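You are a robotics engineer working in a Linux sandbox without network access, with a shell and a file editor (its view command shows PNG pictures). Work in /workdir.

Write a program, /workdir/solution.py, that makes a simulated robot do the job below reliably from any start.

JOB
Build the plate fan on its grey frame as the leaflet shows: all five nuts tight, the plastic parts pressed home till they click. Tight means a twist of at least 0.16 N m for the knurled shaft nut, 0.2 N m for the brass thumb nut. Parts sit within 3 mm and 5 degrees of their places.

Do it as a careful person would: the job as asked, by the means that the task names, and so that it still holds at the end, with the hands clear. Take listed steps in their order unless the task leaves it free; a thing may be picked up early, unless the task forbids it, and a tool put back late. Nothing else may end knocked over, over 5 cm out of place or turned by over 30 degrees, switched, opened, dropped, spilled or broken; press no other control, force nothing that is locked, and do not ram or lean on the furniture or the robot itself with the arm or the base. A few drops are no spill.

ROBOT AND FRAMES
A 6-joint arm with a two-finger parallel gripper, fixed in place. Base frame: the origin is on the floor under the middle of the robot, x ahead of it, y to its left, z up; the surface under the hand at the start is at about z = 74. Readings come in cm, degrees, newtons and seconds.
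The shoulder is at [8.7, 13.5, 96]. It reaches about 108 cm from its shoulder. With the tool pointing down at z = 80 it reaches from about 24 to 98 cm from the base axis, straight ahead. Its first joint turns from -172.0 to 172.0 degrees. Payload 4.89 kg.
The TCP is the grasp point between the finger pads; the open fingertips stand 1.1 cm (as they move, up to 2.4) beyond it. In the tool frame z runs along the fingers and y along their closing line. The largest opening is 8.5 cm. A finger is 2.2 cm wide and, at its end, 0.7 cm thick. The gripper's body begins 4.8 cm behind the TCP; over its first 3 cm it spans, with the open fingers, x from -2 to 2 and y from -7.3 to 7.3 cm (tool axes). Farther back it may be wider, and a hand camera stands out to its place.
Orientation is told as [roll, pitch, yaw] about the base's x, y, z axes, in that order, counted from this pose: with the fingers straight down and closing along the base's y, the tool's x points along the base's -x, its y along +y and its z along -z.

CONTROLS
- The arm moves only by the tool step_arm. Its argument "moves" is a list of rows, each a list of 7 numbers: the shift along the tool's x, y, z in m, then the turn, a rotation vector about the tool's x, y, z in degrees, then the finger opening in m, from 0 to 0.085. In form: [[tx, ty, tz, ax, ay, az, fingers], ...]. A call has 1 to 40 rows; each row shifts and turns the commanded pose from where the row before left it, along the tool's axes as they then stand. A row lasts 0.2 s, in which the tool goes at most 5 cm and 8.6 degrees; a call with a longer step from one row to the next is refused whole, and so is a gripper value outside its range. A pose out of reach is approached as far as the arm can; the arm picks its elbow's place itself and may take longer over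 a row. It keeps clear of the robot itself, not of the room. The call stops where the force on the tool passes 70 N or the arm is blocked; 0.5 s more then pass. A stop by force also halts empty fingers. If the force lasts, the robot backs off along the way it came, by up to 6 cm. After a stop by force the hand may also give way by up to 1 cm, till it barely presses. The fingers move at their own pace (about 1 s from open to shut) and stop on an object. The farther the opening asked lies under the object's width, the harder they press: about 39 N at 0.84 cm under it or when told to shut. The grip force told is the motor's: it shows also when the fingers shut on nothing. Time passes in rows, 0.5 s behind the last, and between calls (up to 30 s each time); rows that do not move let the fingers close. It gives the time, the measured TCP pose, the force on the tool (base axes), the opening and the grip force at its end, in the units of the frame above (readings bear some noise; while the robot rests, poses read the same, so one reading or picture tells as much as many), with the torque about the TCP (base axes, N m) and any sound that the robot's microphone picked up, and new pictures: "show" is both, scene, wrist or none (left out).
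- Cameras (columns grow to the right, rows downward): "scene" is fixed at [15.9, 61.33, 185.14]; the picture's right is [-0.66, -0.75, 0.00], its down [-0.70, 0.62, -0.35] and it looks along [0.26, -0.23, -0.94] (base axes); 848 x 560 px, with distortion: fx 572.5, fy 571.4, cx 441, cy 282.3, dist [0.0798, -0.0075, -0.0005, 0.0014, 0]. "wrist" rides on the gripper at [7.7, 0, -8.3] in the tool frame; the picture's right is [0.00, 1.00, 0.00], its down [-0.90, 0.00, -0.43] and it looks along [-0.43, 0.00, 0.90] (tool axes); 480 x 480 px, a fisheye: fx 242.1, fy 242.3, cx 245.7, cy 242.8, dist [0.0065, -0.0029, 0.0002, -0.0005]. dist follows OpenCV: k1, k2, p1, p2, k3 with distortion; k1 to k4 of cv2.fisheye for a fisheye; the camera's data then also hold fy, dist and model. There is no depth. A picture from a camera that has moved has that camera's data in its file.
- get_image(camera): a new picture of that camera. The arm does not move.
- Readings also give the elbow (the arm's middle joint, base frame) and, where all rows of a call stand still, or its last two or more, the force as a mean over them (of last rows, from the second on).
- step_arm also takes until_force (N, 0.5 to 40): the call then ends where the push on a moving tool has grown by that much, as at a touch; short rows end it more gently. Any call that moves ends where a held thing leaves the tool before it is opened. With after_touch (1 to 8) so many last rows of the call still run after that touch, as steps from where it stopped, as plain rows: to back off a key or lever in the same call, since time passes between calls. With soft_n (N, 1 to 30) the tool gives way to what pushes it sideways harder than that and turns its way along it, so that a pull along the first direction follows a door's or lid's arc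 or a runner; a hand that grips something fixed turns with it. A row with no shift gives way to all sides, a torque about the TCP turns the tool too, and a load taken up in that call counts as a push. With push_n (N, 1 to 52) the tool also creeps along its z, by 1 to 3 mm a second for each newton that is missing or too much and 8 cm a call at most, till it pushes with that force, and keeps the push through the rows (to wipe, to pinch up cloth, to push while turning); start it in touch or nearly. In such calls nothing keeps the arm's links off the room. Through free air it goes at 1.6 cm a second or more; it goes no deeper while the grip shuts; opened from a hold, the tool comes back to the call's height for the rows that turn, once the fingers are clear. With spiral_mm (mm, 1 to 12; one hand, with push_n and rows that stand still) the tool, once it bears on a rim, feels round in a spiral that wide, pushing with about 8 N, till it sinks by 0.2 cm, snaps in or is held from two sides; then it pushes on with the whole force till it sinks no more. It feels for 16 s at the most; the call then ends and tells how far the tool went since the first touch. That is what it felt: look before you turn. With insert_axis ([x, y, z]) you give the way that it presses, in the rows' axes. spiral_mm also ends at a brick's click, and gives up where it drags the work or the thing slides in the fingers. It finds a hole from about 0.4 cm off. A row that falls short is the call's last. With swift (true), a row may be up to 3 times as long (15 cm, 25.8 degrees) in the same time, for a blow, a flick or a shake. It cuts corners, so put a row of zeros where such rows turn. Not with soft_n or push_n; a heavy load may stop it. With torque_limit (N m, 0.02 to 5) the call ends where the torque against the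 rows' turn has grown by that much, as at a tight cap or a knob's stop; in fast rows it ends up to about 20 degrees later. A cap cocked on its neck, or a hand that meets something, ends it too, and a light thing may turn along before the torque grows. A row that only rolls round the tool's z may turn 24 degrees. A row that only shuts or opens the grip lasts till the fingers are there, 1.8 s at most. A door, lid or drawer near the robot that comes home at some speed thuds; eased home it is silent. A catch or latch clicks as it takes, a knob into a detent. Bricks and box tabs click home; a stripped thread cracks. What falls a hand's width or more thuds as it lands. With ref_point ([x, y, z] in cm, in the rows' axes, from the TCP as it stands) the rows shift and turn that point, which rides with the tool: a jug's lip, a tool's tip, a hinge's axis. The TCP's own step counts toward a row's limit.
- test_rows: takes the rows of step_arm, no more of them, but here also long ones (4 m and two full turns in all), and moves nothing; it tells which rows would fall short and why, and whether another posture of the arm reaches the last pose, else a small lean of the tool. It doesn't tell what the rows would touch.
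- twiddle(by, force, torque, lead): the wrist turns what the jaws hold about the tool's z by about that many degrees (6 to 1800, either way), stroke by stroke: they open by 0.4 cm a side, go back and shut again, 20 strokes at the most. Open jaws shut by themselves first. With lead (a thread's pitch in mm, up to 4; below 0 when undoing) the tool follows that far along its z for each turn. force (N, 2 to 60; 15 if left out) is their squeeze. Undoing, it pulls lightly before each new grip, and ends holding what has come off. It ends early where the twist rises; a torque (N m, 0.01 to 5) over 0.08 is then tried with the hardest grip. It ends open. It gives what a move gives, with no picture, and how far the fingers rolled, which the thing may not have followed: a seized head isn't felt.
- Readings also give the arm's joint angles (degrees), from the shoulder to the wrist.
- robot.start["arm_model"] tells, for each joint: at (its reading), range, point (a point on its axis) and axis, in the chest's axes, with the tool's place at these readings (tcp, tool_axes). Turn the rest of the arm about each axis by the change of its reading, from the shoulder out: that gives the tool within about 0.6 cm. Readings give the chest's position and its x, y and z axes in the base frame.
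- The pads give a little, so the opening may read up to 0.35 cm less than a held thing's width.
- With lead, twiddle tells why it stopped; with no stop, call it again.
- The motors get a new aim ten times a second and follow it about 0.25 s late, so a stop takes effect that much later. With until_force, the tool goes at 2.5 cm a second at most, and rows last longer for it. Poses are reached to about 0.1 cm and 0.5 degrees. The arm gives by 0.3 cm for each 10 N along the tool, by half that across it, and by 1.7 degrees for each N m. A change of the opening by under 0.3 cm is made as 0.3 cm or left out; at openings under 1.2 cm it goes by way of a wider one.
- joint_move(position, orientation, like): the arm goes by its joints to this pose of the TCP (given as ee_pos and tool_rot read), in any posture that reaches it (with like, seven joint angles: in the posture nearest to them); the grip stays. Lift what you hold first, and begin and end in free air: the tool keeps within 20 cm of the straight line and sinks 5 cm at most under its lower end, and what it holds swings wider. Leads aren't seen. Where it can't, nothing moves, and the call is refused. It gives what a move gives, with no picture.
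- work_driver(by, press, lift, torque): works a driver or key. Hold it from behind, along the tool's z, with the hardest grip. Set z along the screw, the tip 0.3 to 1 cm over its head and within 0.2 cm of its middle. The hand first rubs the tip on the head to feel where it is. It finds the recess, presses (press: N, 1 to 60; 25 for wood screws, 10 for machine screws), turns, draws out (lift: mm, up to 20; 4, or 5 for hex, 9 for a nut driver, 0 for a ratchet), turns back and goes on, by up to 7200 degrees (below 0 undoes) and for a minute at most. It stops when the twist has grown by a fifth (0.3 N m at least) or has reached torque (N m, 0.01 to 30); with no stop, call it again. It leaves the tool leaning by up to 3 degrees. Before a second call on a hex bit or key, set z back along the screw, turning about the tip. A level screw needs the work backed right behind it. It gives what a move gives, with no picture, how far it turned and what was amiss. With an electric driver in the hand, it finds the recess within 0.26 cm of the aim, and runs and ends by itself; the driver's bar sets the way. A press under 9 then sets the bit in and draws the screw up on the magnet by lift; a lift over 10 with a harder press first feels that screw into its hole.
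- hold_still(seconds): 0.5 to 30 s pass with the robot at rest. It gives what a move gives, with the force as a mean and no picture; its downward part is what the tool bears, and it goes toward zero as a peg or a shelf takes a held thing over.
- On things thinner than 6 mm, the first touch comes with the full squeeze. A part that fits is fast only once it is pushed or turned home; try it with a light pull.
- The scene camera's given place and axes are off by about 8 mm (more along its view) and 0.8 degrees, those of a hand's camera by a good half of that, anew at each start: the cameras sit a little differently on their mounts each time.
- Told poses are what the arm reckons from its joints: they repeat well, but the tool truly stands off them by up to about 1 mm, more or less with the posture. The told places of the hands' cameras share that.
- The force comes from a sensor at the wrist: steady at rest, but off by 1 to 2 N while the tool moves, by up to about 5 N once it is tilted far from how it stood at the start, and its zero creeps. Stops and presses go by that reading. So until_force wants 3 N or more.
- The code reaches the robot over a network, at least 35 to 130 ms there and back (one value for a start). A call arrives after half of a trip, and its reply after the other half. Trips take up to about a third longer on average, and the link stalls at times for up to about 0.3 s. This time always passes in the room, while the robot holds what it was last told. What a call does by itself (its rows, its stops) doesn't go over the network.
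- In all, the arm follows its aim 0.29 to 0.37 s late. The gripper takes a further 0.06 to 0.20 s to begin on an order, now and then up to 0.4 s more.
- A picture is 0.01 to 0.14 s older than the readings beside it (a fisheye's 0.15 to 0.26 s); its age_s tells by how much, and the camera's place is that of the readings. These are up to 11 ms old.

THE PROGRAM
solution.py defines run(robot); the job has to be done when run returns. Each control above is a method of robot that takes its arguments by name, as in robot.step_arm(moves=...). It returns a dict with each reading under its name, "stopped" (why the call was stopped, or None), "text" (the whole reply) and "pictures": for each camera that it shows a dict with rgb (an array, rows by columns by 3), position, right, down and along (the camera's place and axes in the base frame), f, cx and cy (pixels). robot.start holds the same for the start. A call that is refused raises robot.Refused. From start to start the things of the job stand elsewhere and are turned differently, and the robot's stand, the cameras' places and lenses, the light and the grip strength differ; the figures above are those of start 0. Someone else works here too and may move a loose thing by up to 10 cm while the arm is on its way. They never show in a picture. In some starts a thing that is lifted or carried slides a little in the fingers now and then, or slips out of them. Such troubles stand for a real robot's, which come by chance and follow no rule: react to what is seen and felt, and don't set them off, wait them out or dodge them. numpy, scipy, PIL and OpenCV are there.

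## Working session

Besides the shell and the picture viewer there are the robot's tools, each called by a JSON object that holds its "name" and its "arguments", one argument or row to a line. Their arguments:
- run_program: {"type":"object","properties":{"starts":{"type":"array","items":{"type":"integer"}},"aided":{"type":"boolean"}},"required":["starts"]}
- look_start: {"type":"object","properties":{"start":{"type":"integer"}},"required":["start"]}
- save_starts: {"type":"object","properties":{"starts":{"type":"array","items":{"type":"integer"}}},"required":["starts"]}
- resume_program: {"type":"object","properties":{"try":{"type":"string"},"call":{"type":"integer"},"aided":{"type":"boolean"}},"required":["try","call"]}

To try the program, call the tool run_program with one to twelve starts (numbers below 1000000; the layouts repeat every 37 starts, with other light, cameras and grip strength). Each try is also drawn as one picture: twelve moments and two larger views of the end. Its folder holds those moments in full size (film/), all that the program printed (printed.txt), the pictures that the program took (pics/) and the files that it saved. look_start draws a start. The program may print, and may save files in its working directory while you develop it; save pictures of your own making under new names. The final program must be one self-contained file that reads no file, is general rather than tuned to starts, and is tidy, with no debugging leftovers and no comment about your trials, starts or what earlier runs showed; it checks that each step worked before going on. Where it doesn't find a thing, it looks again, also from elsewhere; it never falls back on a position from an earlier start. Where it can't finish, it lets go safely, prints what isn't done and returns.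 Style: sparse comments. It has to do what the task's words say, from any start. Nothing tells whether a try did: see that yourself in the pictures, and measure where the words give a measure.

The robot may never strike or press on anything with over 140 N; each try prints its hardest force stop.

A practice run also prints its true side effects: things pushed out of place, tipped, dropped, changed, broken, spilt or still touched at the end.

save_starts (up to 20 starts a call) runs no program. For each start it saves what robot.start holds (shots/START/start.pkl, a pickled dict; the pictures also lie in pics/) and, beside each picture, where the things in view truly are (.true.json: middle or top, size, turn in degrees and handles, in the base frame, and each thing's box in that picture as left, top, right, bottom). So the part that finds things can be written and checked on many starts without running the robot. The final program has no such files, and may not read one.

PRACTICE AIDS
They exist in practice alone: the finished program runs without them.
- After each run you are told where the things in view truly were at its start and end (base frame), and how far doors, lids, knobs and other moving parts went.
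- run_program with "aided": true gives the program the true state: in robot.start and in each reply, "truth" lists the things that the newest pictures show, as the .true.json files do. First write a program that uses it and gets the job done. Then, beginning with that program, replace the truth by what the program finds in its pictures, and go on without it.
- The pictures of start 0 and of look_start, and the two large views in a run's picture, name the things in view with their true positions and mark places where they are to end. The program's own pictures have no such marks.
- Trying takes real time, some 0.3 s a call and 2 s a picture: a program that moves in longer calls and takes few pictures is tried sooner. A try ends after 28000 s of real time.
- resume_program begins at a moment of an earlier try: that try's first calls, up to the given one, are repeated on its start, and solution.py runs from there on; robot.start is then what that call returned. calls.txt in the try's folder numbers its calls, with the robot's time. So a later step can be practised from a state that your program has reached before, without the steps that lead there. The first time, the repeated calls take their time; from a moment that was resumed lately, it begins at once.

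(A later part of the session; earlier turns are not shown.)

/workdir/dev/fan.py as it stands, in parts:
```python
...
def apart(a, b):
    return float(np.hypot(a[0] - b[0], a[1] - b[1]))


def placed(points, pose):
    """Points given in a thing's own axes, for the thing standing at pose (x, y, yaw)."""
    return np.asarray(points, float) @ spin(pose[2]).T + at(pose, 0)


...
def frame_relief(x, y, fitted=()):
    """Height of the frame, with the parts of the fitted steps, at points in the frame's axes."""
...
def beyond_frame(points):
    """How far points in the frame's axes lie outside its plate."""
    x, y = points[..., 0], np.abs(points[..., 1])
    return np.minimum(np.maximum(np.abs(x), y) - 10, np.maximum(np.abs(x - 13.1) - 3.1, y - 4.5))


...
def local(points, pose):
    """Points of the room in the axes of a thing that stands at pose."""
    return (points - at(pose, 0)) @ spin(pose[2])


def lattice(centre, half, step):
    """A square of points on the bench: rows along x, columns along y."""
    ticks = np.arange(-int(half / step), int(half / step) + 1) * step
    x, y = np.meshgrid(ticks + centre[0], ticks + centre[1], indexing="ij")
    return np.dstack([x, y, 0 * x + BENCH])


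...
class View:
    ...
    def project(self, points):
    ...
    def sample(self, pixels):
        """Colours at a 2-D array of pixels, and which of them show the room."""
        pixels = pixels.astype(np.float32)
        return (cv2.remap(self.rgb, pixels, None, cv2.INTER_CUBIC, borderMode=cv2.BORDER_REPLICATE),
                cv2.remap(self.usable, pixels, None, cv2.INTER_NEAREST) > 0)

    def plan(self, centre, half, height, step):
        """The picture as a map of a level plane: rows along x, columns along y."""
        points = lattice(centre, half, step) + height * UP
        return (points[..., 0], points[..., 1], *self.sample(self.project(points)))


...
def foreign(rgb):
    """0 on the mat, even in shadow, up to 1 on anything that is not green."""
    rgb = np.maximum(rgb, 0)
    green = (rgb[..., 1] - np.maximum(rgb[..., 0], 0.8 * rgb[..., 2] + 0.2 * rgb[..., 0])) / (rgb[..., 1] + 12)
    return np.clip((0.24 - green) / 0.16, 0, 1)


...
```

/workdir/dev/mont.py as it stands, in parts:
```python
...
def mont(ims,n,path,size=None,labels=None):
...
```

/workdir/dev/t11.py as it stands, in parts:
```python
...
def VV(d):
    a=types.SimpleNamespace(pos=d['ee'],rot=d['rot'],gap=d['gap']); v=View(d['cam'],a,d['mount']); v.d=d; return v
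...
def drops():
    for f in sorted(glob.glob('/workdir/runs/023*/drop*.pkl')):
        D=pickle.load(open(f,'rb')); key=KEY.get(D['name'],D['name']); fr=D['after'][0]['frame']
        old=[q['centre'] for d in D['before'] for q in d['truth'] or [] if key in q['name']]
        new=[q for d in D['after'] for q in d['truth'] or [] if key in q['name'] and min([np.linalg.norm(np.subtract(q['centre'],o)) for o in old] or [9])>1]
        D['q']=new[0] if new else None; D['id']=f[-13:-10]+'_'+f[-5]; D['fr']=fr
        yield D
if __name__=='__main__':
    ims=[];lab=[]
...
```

View /workdir/a.png

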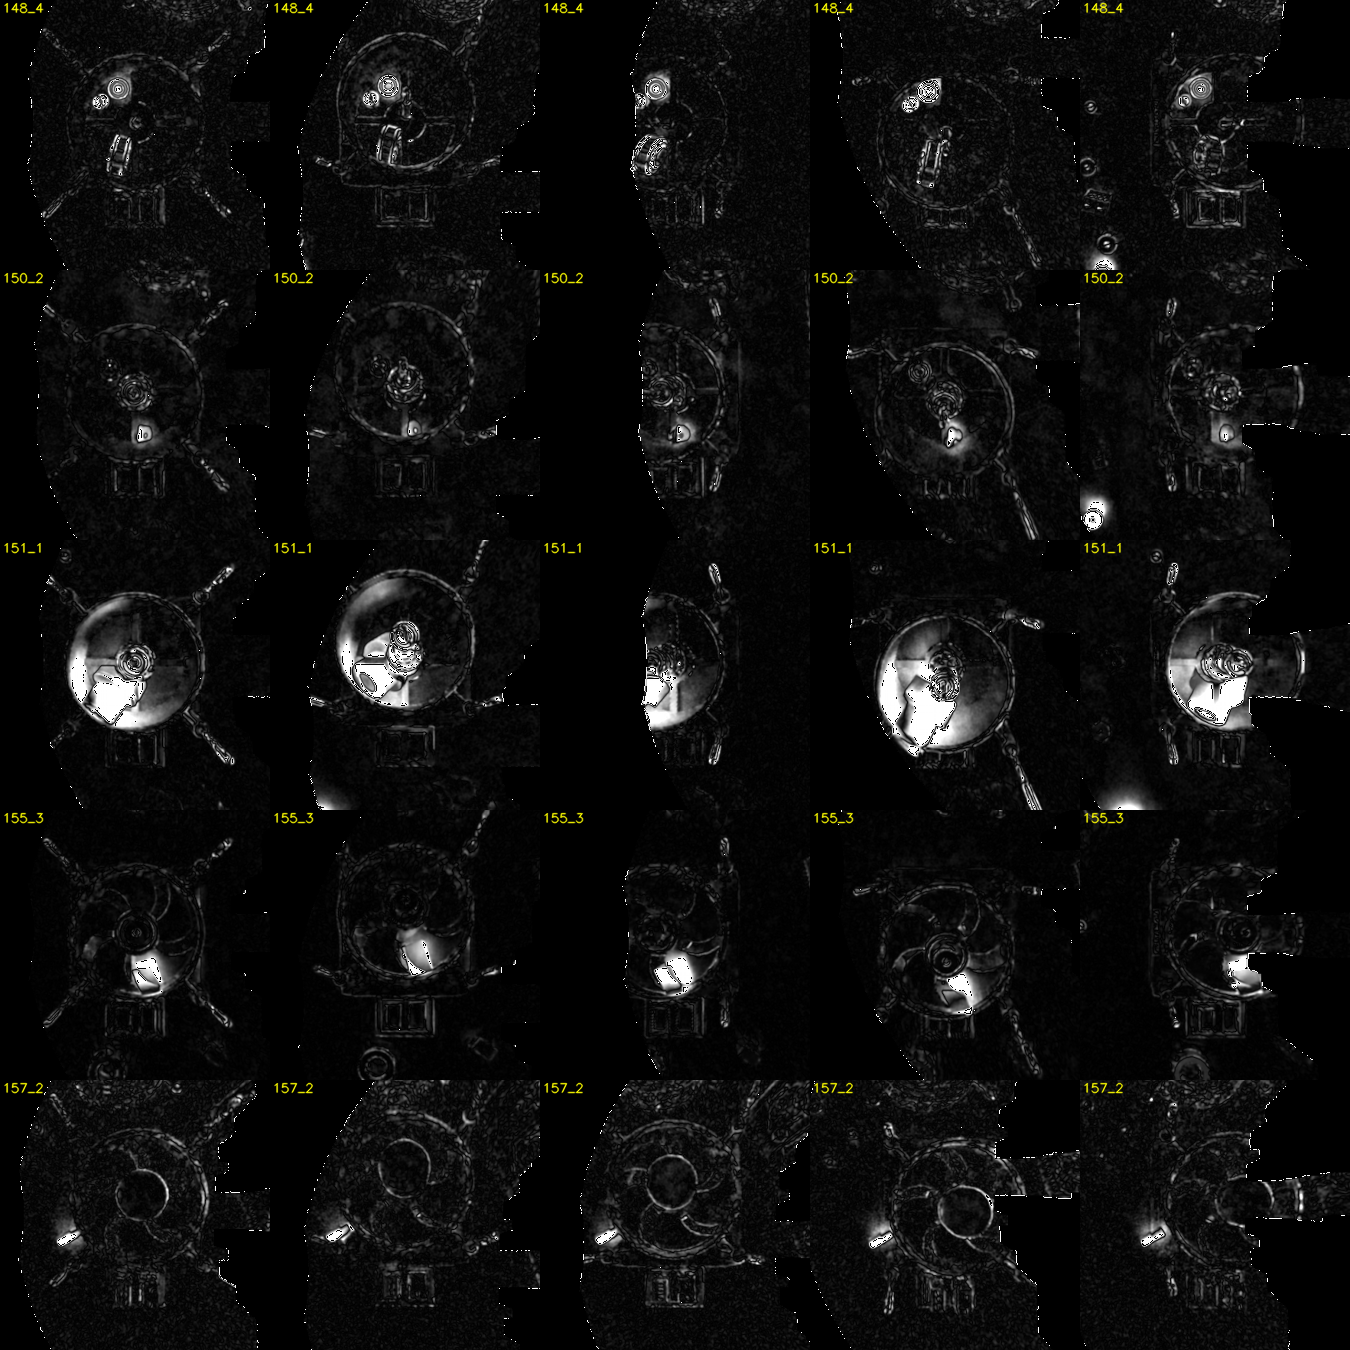

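```bash
cd /workdir/dev; cat > t12.py <<'EOF'
from t11 import *
from scipy.ndimage import label, map_coordinates
K={q.kind.name:q.kind for q in LEAFLET}
def changes(old,new,fitted,kind,P):
    STEP=0.12
    flat=lattice((2,0),30,STEP)-BENCH*UP
    (a,sa),(b,sb)=(v.sample(v.project(placed(flat,v.d['frame']))) for v in (old,new))
    a,b=(cv2.GaussianBlur(np.maximum(q,0),(0,0),1) for q in (a,b))
    d=np.linalg.norm(np.sqrt(a+10)-np.sqrt(b+10),axis=2)
    m=np.uint8((d>P['thr'])&(foreign(b)>0.4)&(b[...,2]<1.3*b[...,0]+8))
    disc=cv2.getStructuringElement(cv2.MORPH_ELLIPSE,(5,5))
    m=cv2.morphologyEx(m,cv2.MORPH_CLOSE,disc); m=np.uint8(binary_fill_holes(m)&(cv2.distanceTransform(1-m,2,3)<12)); m=cv2.morphologyEx(m,cv2.MORPH_OPEN,disc)
    return flat,m,sa&sb
def hull(D,kind,P,idx=range(5)):
    fitted=[s for s in LEAFLET[:D['stage']] if s.kind not in(IMPELLER,GUARD)]
    pts=lattice((2,0),17,0.2)-BENCH*UP; rel=frame_relief(pts[...,0],pts[...,1],fitted)
    if D['stage']>6: r=np.hypot(pts[...,0],pts[...,1]); rel=np.maximum(rel,(r<2.6)*6.6)
    zs=np.arange(0.3,11,0.2); yes=np.zeros((len(zs),*rel.shape)); no=yes.copy()
    for i in idx:
        o,n=VV(D['before'][i]),VV(D['after'][i]); flat,m,seen=changes(o,n,fitted,kind,P); eye=local(n.pos,n.d['frame'])
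        front=np.zeros(m.shape)
        def cells(z): return ((eye[:2]+(pts[...,:2]-eye[:2])*eye[2]/(eye[2]-z)-flat[0,0,:2])/0.12).astype('f4')[...,::-1].copy()
        hid=np.zeros(m.shape,'u1')
        for k in range(len(zs))[::-1]:
            z=zs[k]; c=cells(z)
            vis=cv2.remap(np.uint8(seen)&(1-hid),c,None,cv2.INTER_NEAREST)>0; ch=cv2.remap(m,c,None,cv2.INTER_NEAREST)>0
            yes[k]+=vis&ch; no[k]+=vis&~ch
            cc=np.clip(c[rel>=z].round().astype(int),0,len(m)-1); h=np.zeros_like(hid); h[cc[:,1],cc[:,0]]=1; hid|=cv2.dilate(h,np.ones((3,3),'u1'))
    occ=(yes>=2)&(no<=(yes>=4)*P['tol'])&(zs[:,None,None]>rel+0.1)&(beyond_frame(pts)<4.5)
    lab,n=label(occ); 
    if not n: return None
    w=np.bincount(lab.ravel(),weights=(yes*occ).ravel()); w[0]=0; best=lab==w.argmax()
    area=(best*yes).sum((1,2)); k=area.argmax()
    return zs[k],pts[best[k]][:,:2],best.sum()*.008,zs[best.any((1,2))][[0,-1]],best,pts
if __name__=='__main__':
  P=dict(thr=1.0,tol=0); ims=[];lab=[]
  for D in drops():
    q=D['q']; kind=K[D['name']]
    if kind in(IMPELLER,GUARD) or q is None: continue
    p=local(np.array(q['centre']),D['fr']); inside=beyond_frame(p)<2.5
    t=time.time(); h=hull(D,kind,P)
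    if h is None: print(D['id'],D['name'],inside,'none'); continue
    z,xy,vol,zr,best,pts=h; c,(l,w),yaw=cv2.minAreaRect(np.float32(xy))
    if inside or vol>0.3: print(D['id'],D['name'],'IN' if inside else 'out',f'err {apart(c,p):.1f} z {z:.1f} true {p[2]:.1f} range {zr.round(1)} size {l:.1f}x{w:.1f} vol {vol:.1f} of {np.prod(kind.size):.0f}')
    if inside:
        v=min(map(VV,D['after']),key=lambda v:apart(v.pos,q['centre'])); x,y,rgb,s=v.plan(q['centre'],7,z,0.06); im=rgb.clip(0,255).astype('u1').copy()
        w_=placed(np.c_[xy,0*xy[:,0]],D['fr'])
        for a in w_: cv2.circle(im,(int((a[1]-y[0,0])/.06),int((a[0]-x[0,0])/.06)),0,(255,0,0),-1)
        ims.append(im); lab.append(D['id'])
  print(time.time()-t); mont(ims,6,'/workdir/a.png',222,lab)
EOF
python3 t12.py
```

```text
148_1 stator IN err 1.1 z 1.5 true 2.6 range [0.3 8.9] size 8.4x7.7 vol 147.6 of 64
148_2 bearing False none
148_3 spacer IN err 0.4 z 0.9 true 0.6 range [0.3 3.3] size 2.7x1.8 vol 7.2 of 5
148_4 bearing IN err 0.2 z 0.9 true 0.5 range [0.3 4.3] size 3.5x3.2 vol 19.4 of 10
148_5 shaft nut IN err 0.3 z 1.3 true 0.8 range [0.3 6.7] size 2.6x3.2 vol 19.1 of 12
148_6 rotor IN err 1.7 z 1.1 true 2.8 range [ 0.3 10.9] size 7.6x9.8 vol 295.0 of 218
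149_1 bearing IN err 0.3 z 0.9 true 0.5 range [0.3 4.3] size 3.4x3.0 vol 18.5 of 10
149_2 spacer IN err 0.3 z 1.1 true 1.0 range [0.3 3.3] size 2.4x2.0 vol 7.2 of 5
149_3 bearing IN err 0.7 z 0.7 true 0.9 range [0.3 4.3] size 4.6x4.8 vol 32.8 of 10
149_4 shaft nut out err 0.3 z 0.9 true 0.7 range [0.3 5.9] size 2.2x2.6 vol 14.1 of 12
149_5 rotor IN err 1.6 z 3.5 true 5.5 range [ 0.3 10.9] size 13.6x9.0 vol 441.1 of 218
150_1 bearing IN err 0.0 z 0.9 true 0.5 range [0.3 4.3] size 3.0x3.0 vol 19.8 of 10
150_2 shaft nut IN err 0.4 z 1.3 true 1.1 range [0.3 4.9] size 3.5x2.9 vol 17.3 of 12
150_3 rotor IN err 1.3 z 5.7 true 6.1 range [ 0.3 10.9] size 8.2x8.6 vol 397.4 of 218
151_1 rotor IN err 0.8 z 3.1 true 5.7 range [ 0.3 10.9] size 14.9x8.1 vol 411.9 of 218
151_2 shaft nut out err 41.8 z 3.3 true -72.9 range [3.1 6.1] size 0.4x0.8 vol 1.1 of 12
152_3 shaft nut IN err 0.3 z 1.3 true 1.0 range [0.3 5.1] size 2.7x3.3 vol 18.4 of 12
154_1 nose cap IN err 0.8 z 5.7 true 6.6 range [ 0.5 10.9] size 6.9x5.5 vol 124.5 of 54
154_2 terminal block IN err 1.1 z 0.7 true 2.1 range [0.3 6.3] size 6.8x2.2 vol 24.9 of 12
154_3 capacitor out err 0.5 z 1.7 true 1.0 range [0.3 7.3] size 2.8x2.8 vol 18.8 of 18
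154_5 sleeve IN err 0.1 z 5.1 true 4.7 range [1.9 8.3] size 1.9x3.7 vol 17.8 of 9
154_6 sleeve IN err 0.4 z 5.7 true 5.7 range [1.5 9.1] size 4.1x2.8 vol 23.6 of 9
154_7 sleeve IN err 0.0 z 0.9 true 0.8 range [0.3 3.9] size 3.8x1.6 vol 12.2 of 9
154_8 sleeve out err 0.1 z 0.9 true 0.8 range [0.3 3.7] size 3.8x1.7 vol 12.0 of 9
155_1 nose cap out err 2.5 z 2.9 true 1.0 range [0.3 7.9] size 4.2x1.8 vol 35.4 of 54
155_2 terminal block False none
155_3 capacitor IN err 0.2 z 5.7 true 5.3 range [0.3 9.1] size 4.5x3.6 vol 37.2 of 18
155_4 cover out err 2.6 z 3.7 true 2.2 range [ 0.3 10.9] size 8.0x4.6 vol 225.0 of 162
155_5 sleeve False none
155_6 sleeve IN err 0.2 z 5.7 true 5.7 range [1.3 7.9] size 3.8x2.8 vol 17.0 of 9
155_7 sleeve out err 21.9 z 5.5 true 0.8 range [4.1 6.5] size 0.5x1.3 vol 1.0 of 9
156_1 terminal block IN err 0.2 z 0.5 true 0.9 range [0.3 5.9] size 3.4x3.2 vol 32.2 of 12
156_3 sleeve out err 34.1 z 0.9 true 0.8 range [0.7 3.3] size 0.6x0.4 vol 0.7 of 9
156_4 sleeve IN err 0.2 z 0.9 true 0.8 range [0.3 3.7] size 1.5x4.4 vol 9.8 of 9
156_7 cover out err 0.4 z 2.5 true 2.7 range [ 0.3 10.3] size 8.8x5.1 vol 268.7 of 162
157_2 sleeve IN err 0.4 z 0.9 true 1.2 range [0.3 5.1] size 3.3x4.2 vol 20.5 of 9
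157_4 sleeve out err 1.3 z 0.7 true 0.8 range [0.3 8.1] size 6.4x1.6 vol 28.0 of 9
157_5 sleeve out err 14.7 z 0.7 true 0.8 range [0.3 5.7] size 3.1x5.2 vol 23.9 of 9
1.132697582244873
```

View /workdir/a.png

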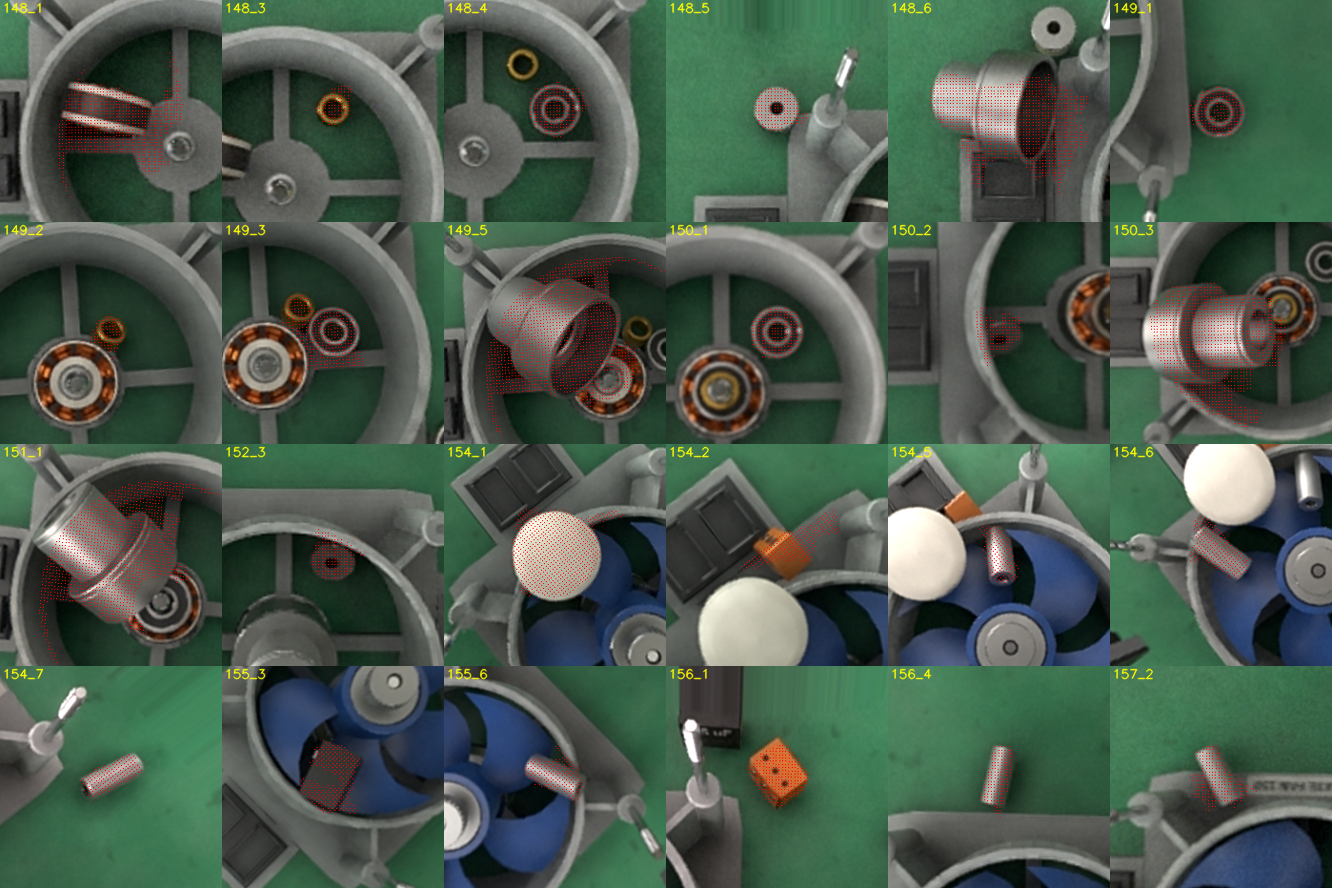

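```bash
cd /workdir/dev; cat > t13.py <<'EOF'
from t12 import *
import t12
def changes(old,new,fitted,kind,P):
    STEP=0.12
    flat=lattice((2,0),30,STEP)-BENCH*UP
    (a,sa),(b,sb)=(v.sample(v.project(placed(flat,v.d['frame']))) for v in (old,new))
    a,b=(cv2.GaussianBlur(np.maximum(q,0),(0,0),1) for q in (a,b))
    gain=np.log((b+12)/(a+12))
    level=gain.mean(2)
    hue=np.ptp(gain,axis=2)
    sharp=np.hypot(cv2.Sobel(level,-1,1,0),cv2.Sobel(level,-1,0,1))/8
    thing=(foreign(b)>0.4)&(b[...,2]<1.3*b[...,0]+8)
    m=np.uint8(thing&((hue>P['hue'])|(level>P['up'])|(sharp>P['sharp'])))
    disc=cv2.getStructuringElement(cv2.MORPH_ELLIPSE,(5,5))
    m=cv2.morphologyEx(m,cv2.MORPH_CLOSE,disc)
    holes=binary_fill_holes(m)&(m==0)
    n,l=cv2.connectedComponents(np.uint8(holes),connectivity=4)
    area=np.bincount(l.ravel()); ch=np.bincount(l.ravel(),weights=(np.abs(level)>0.12).ravel())/area
    m=np.uint8((m>0)|holes&((area<250)|(ch>0.6)&(area<2500))[l])
    m=cv2.morphologyEx(m,cv2.MORPH_OPEN,disc)
    t12.last=(b,m)
    return flat,m,sa&sb
t12.changes=changes
def reduce(h,kind):
    z,xy,vol,zr,best,pts=h
    depth=distance_transform_edt(np.pad(best,((0,1),(0,0),(0,0))))[:-1]*0.2
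    core=depth>0.8*depth.max(); k,i,j=np.argwhere(core).mean(0); z=0.3+0.2*k; c=pts[0,0,:2]+0.2*np.array([i,j])
    sec=cv2.morphologyEx(np.uint8(best[int(round(k))]),cv2.MORPH_OPEN,cv2.getStructuringElement(cv2.MORPH_ELLIPSE,(2*int(min(kind.size)*0.25/0.2)+1,)*2))
    xy=pts[sec>0][:,:2]; xy=xy[np.linalg.norm(xy-c,axis=1)<0.55*np.linalg.norm(kind.size)]
    return z,xy,depth.max()
if __name__=='__main__':
  P=dict(hue=0.2,up=0.15,sharp=0.035,tol=0); P.update(eval(sys.argv[1]) if len(sys.argv)>1 else {}); ims=[];lab=[]
  for D in drops():
    q=D['q']; kind=K[D['name']]
    if kind in(IMPELLER,GUARD) or q is None: continue
    p=local(np.array(q['centre']),D['fr']); inside=beyond_frame(p)<2.5
    h=hull(D,kind,P)
    if h is None:
        if inside: print(D['id'],D['name'],inside,'none')
        continue
    z,xy,dm=reduce(h,kind); vol=h[2]
    if len(xy)<3: print(D['id'],'empty',inside); continue
    c,(l,w),yaw=cv2.minAreaRect(np.float32(xy))
    if inside or apart(c,p)>3: print(D['id'],D['name'],'IN' if inside else 'out',f'err {apart(c,p):.1f} z {z:.1f} true {p[2]:.1f} size {l:.1f}x{w:.1f} vol {vol/np.prod(kind.size):.1f} depth {2*dm/min(kind.size):.1f}')
    if inside:
        v=min(map(VV,D['after']),key=lambda v:apart(v.pos,q['centre'])); x,y,rgb,s=v.plan(q['centre'],7,z,0.06); im=rgb.clip(0,255).astype('u1').copy()
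        w_=placed(np.c_[xy,0*xy[:,0]],D['fr'])
        for a in w_: cv2.circle(im,(int((a[1]-y[0,0])/.06),int((a[0]-x[0,0])/.06)),0,(255,0,0),-1)
        ims.append(im); lab.append(D['id'])
  mont(ims,6,'/workdir/a.png',222,lab)
EOF
python3 t13.py
```

```text
148_1 stator IN err 0.2 z 2.1 true 2.6 size 3.8x6.0 vol 1.4 depth 1.4
148_2 bearing out err 37.9 z 1.6 true 0.5 size 2.6x1.2 vol 0.6 depth 1.0
148_3 spacer IN err 0.2 z 1.1 true 0.6 size 2.1x1.8 vol 1.6 depth 1.7
148_4 bearing IN err 9.1 z 1.6 true 0.5 size 2.9x4.3 vol 6.6 depth 2.8
148_5 shaft nut IN err 8.6 z 2.8 true 0.8 size 3.5x1.6 vol 1.2 depth 0.7
148_6 rotor IN err 1.4 z 2.0 true 2.8 size 6.4x5.6 vol 1.1 depth 0.8
149_1 bearing IN err 0.3 z 0.7 true 0.5 size 3.3x3.1 vol 1.9 depth 2.9
149_2 spacer IN err 0.2 z 1.1 true 1.0 size 2.0x2.4 vol 1.7 depth 1.5
149_3 bearing IN err 0.6 z 1.1 true 0.9 size 4.0x4.2 vol 4.1 depth 3.0
149_4 shaft nut out err 11.6 z 1.6 true 0.7 size 1.9x3.2 vol 2.9 depth 1.2
149_5 rotor IN err 0.5 z 4.9 true 5.5 size 5.9x7.2 vol 1.6 depth 0.9
150_1 bearing IN err 0.2 z 0.8 true 0.5 size 3.8x3.3 vol 2.3 depth 3.0
150_2 shaft nut IN err 6.5 z 4.9 true 1.1 size 3.1x2.8 vol 1.9 depth 0.8
150_3 rotor IN err 0.4 z 4.8 true 6.1 size 6.4x6.8 vol 1.4 depth 1.0
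151_1 rotor IN err 0.2 z 3.9 true 5.7 size 6.2x6.6 vol 1.5 depth 0.9
151_2 shaft nut out err 41.1 z 4.2 true -72.9 size 4.1x2.3 vol 1.3 depth 0.6
152_1 shaft nut out err 22.9 z 7.1 true 0.7 size 0.6x0.6 vol 0.1 depth 0.5
152_3 shaft nut IN err 0.2 z 1.7 true 1.0 size 2.6x3.2 vol 2.0 depth 1.7
154_1 nose cap IN err 0.3 z 7.3 true 6.6 size 5.6x5.2 vol 3.1 depth 2.0
154_2 terminal block IN err 0.6 z 1.5 true 2.1 size 2.3x1.3 vol 1.6 depth 0.8
154_5 sleeve IN err 0.2 z 4.8 true 4.7 size 1.9x3.7 vol 2.4 depth 1.2
154_6 sleeve IN err 0.4 z 5.9 true 5.7 size 3.9x3.1 vol 3.4 depth 1.3
154_7 sleeve IN err 0.1 z 0.8 true 0.8 size 3.7x1.6 vol 1.3 depth 1.0
155_2 empty False
155_3 capacitor IN err 0.3 z 5.1 true 5.3 size 3.9x3.5 vol 2.8 depth 1.6
155_5 empty False
155_6 sleeve IN err 0.2 z 5.6 true 5.7 size 3.6x2.8 vol 2.0 depth 1.3
155_7 empty False
155_8 sleeve out err 56.3 z 1.4 true 0.8 size 1.4x0.8 vol 0.5 depth 0.6
156_1 terminal block IN err 0.0 z 1.0 true 0.9 size 3.4x3.1 vol 2.8 depth 1.7
156_2 empty False
156_3 empty False
156_4 sleeve IN err 0.1 z 0.9 true 0.8 size 1.5x4.0 vol 1.1 depth 0.9
156_5 sleeve out err 20.0 z 1.2 true 0.8 size 1.0x1.2 vol 0.4 depth 0.6
156_6 sleeve out err 34.9 z 1.6 true 0.8 size 1.5x1.0 vol 1.1 depth 0.8
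157_1 empty False
157_2 sleeve IN err 11.6 z 2.0 true 1.2 size 1.0x4.5 vol 2.6 depth 0.8
157_3 sleeve out err 27.7 z 2.6 true 0.8 size 0.9x0.7 vol 0.7 depth 0.7
157_5 sleeve out err 15.0 z 2.0 true 0.8 size 2.7x4.0 vol 3.0 depth 1.2
```

```bash
cd /workdir/dev; python3 - <<'EOF'
s=open('t13.py').read()
i=s.index("    gain=np.log"); j=s.index("    t12.last")
s=s[:i]+'''    gain=np.log((b+12)/(a+12))
    level=gain.mean(2)
    sharp=np.hypot(cv2.Sobel(level,-1,1,0),cv2.Sobel(level,-1,0,1))/8
    thing=(foreign(b)>0.4)&(b[...,2]<1.3*b[...,0]+8)
    disc=cv2.getStructuringElement(cv2.MORPH_ELLIPSE,(5,5))
    def solid(mask,hole):
        mask=cv2.morphologyEx(np.uint8(mask),cv2.MORPH_CLOSE,disc)
        return binary_fill_holes(mask)&(cv2.distanceTransform(1-mask,2,3)<hole)
    changed=solid(thing&(np.linalg.norm(np.sqrt(a+10)-np.sqrt(b+10),axis=2)>P['thr']),12)
    unshaded=solid(thing&((np.ptp(gain,axis=2)>P['hue'])|(level>P['up'])|(sharp>P['sharp'])),30)
    m=cv2.morphologyEx(np.uint8(changed&unshaded),cv2.MORPH_OPEN,disc)
'''+s[j:]
s=s.replace("P=dict(hue","P=dict(thr=1.0,hue")
open('t13.py','w').write(s)
EOF
python3 t13.py
```

```text
148_1 stator IN err 0.2 z 2.2 true 2.6 size 3.4x6.0 vol 1.4 depth 1.4
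148_3 spacer IN err 0.2 z 1.0 true 0.6 size 2.1x1.8 vol 1.4 depth 1.7
148_4 bearing IN err 0.2 z 0.8 true 0.5 size 3.4x3.1 vol 1.9 depth 3.0
148_5 shaft nut IN err 0.2 z 1.1 true 0.8 size 3.1x2.7 vol 1.6 depth 1.6
148_6 rotor IN err 0.7 z 3.5 true 2.8 size 7.6x5.2 vol 1.1 depth 0.9
149_1 bearing IN err 0.2 z 1.3 true 0.5 size 3.0x2.8 vol 1.8 depth 1.7
149_2 spacer IN err 0.1 z 1.1 true 1.0 size 2.0x1.9 vol 1.6 depth 1.5
149_3 bearing IN err 0.7 z 1.0 true 0.9 size 3.7x4.3 vol 3.2 depth 2.9
149_5 rotor IN err 0.4 z 4.8 true 5.5 size 5.9x7.1 vol 1.3 depth 0.9
150_1 bearing IN err 0.1 z 0.8 true 0.5 size 3.0x3.2 vol 1.9 depth 3.0
150_2 shaft nut IN err 0.0 z 1.5 true 1.1 size 2.2x2.6 vol 1.0 depth 1.1
150_3 rotor IN err 0.5 z 4.7 true 6.1 size 6.8x6.4 vol 1.3 depth 1.0
151_1 rotor IN err 0.2 z 3.9 true 5.7 size 6.1x6.5 vol 1.4 depth 0.9
151_2 shaft nut out err 41.7 z 3.5 true -72.9 size 0.3x0.3 vol 0.1 depth 0.4
152_1 empty False
152_3 shaft nut IN err 0.1 z 1.4 true 1.0 size 2.6x3.0 vol 1.5 depth 1.7
154_1 nose cap IN err 0.0 z 7.2 true 6.6 size 5.1x4.9 vol 2.3 depth 2.0
154_2 terminal block IN err 0.3 z 1.3 true 2.1 size 2.7x1.4 vol 1.1 depth 0.8
154_5 sleeve IN err 0.1 z 4.9 true 4.7 size 1.7x3.5 vol 1.7 depth 1.1
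154_6 sleeve IN err 0.1 z 5.6 true 5.7 size 3.6x1.9 vol 2.6 depth 1.2
154_7 sleeve IN err 0.1 z 0.8 true 0.8 size 3.7x1.6 vol 1.3 depth 1.0
155_3 capacitor IN err 0.2 z 4.4 true 5.3 size 3.7x2.3 vol 2.0 depth 0.9
155_6 sleeve IN err 0.4 z 5.6 true 5.7 size 2.0x2.8 vol 1.7 depth 1.1
155_7 empty False
155_8 empty False
156_1 terminal block IN err 0.0 z 1.0 true 0.9 size 3.4x3.1 vol 2.8 depth 1.7
156_2 empty False
156_3 empty False
156_4 sleeve IN err 0.0 z 0.8 true 0.8 size 1.5x3.8 vol 1.0 depth 0.9
156_5 empty False
156_6 empty False
157_1 empty False
157_2 sleeve IN err 0.2 z 1.4 true 1.2 size 1.6x3.8 vol 1.6 depth 1.0
157_3 empty False
157_5 sleeve out err 14.3 z 1.8 true 0.8 size 2.8x3.3 vol 2.5 depth 1.1
```

View /workdir/a.png

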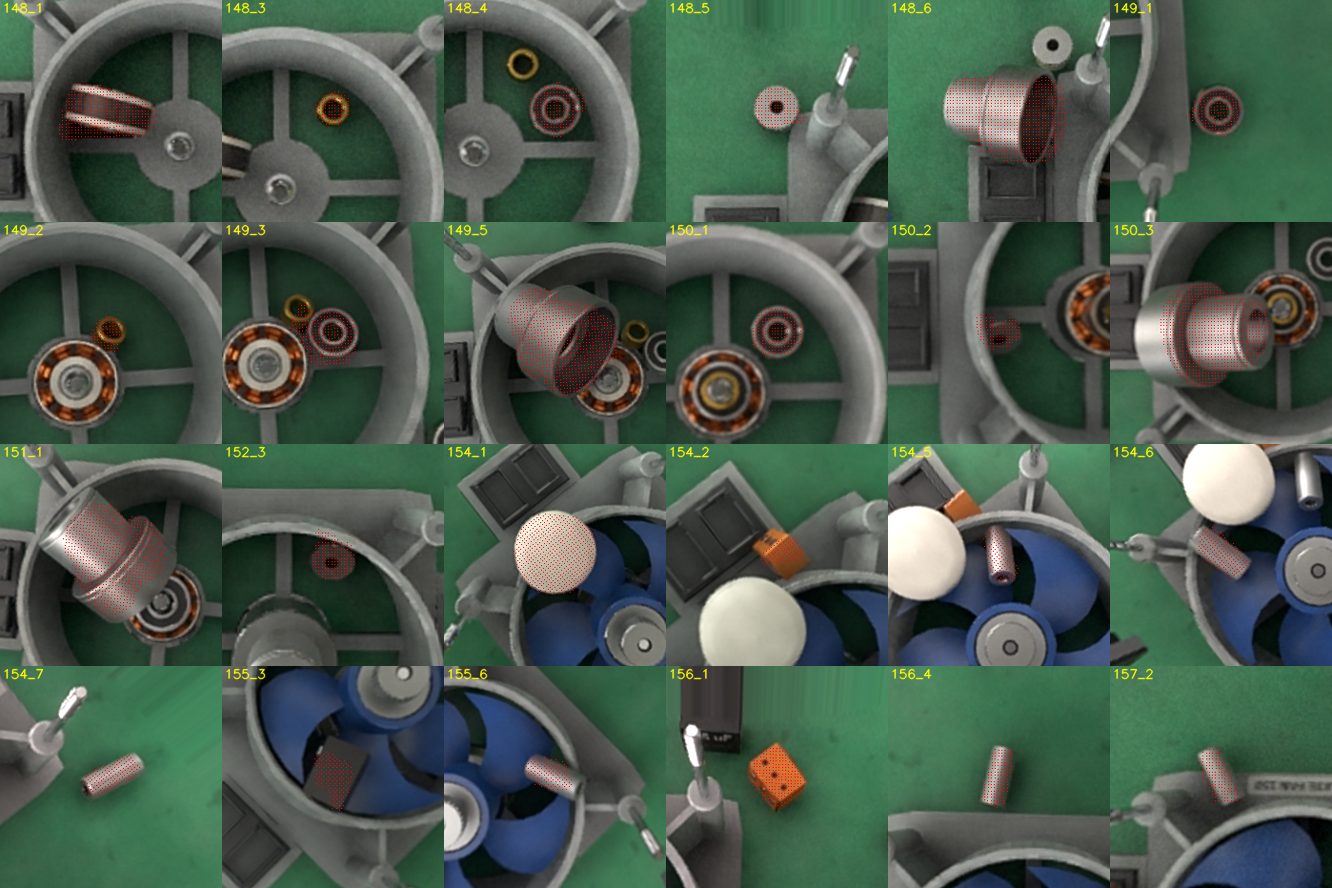

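```bash
cd /workdir; ls; ls dev dev/src; wc -l dev/src/*.py; cat dev/w.sh; cat dev/build.sh; cat solution.py; nproc; free -g
```

```text
a.png
dev
pics
runs
shots
solution.py
start0
dev:
__pycache__
a.png
arm0.py
b.png
build.sh
cal0.pkl
dims.py
ed.py
ev.py
exp1.py
fan.py
geo.py
load.py
meas.py
mont.py
mounts.pkl
pv.py
sfm.py
sfm_m.py
spy.py
src
src_v1
src_v2
src_v3
t1.py
t10.py
t11.py
t12.py
t13.py
t2.py
t3.py
t4.py
t5.py
t6.py
t7.py
t8.py
t9.py
t_box.py
t_cal.py
t_det.py
t_slide.py
tracer.py
w.sh
x_drop.py
x_flip.py
x_in.py
x_nut.py

dev/src:
a_head.py
a_models.py
b_arm.py
c_view.py
d_site.py
e_job.py
   58 dev/src/a_head.py
  199 dev/src/a_models.py
  128 dev/src/b_arm.py
  375 dev/src/c_view.py
  232 dev/src/d_site.py
  310 dev/src/e_job.py
 1302 total
#!/bin/sh
# w.sh [args for tracer.run]; snapshots the code so that later edits don't disturb a run
cat > /workdir/solution.py <<X
import sys
sys.path.insert(0,'/workdir/dev')
def run(robot):
    import tracer
    tracer.run(robot$1)
X
cd /workdir/dev; cat src/*.py > fan.py
import sys
sys.path.insert(0,'/workdir/dev')
def run(robot):
    import tracer,x_in
    tracer.run(robot,body=x_in.body,pics=False)
2
               total        used        free      shared  buff/cache   available
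Mem:               3           0           2           0           0           3
Swap:              0           0           0
```

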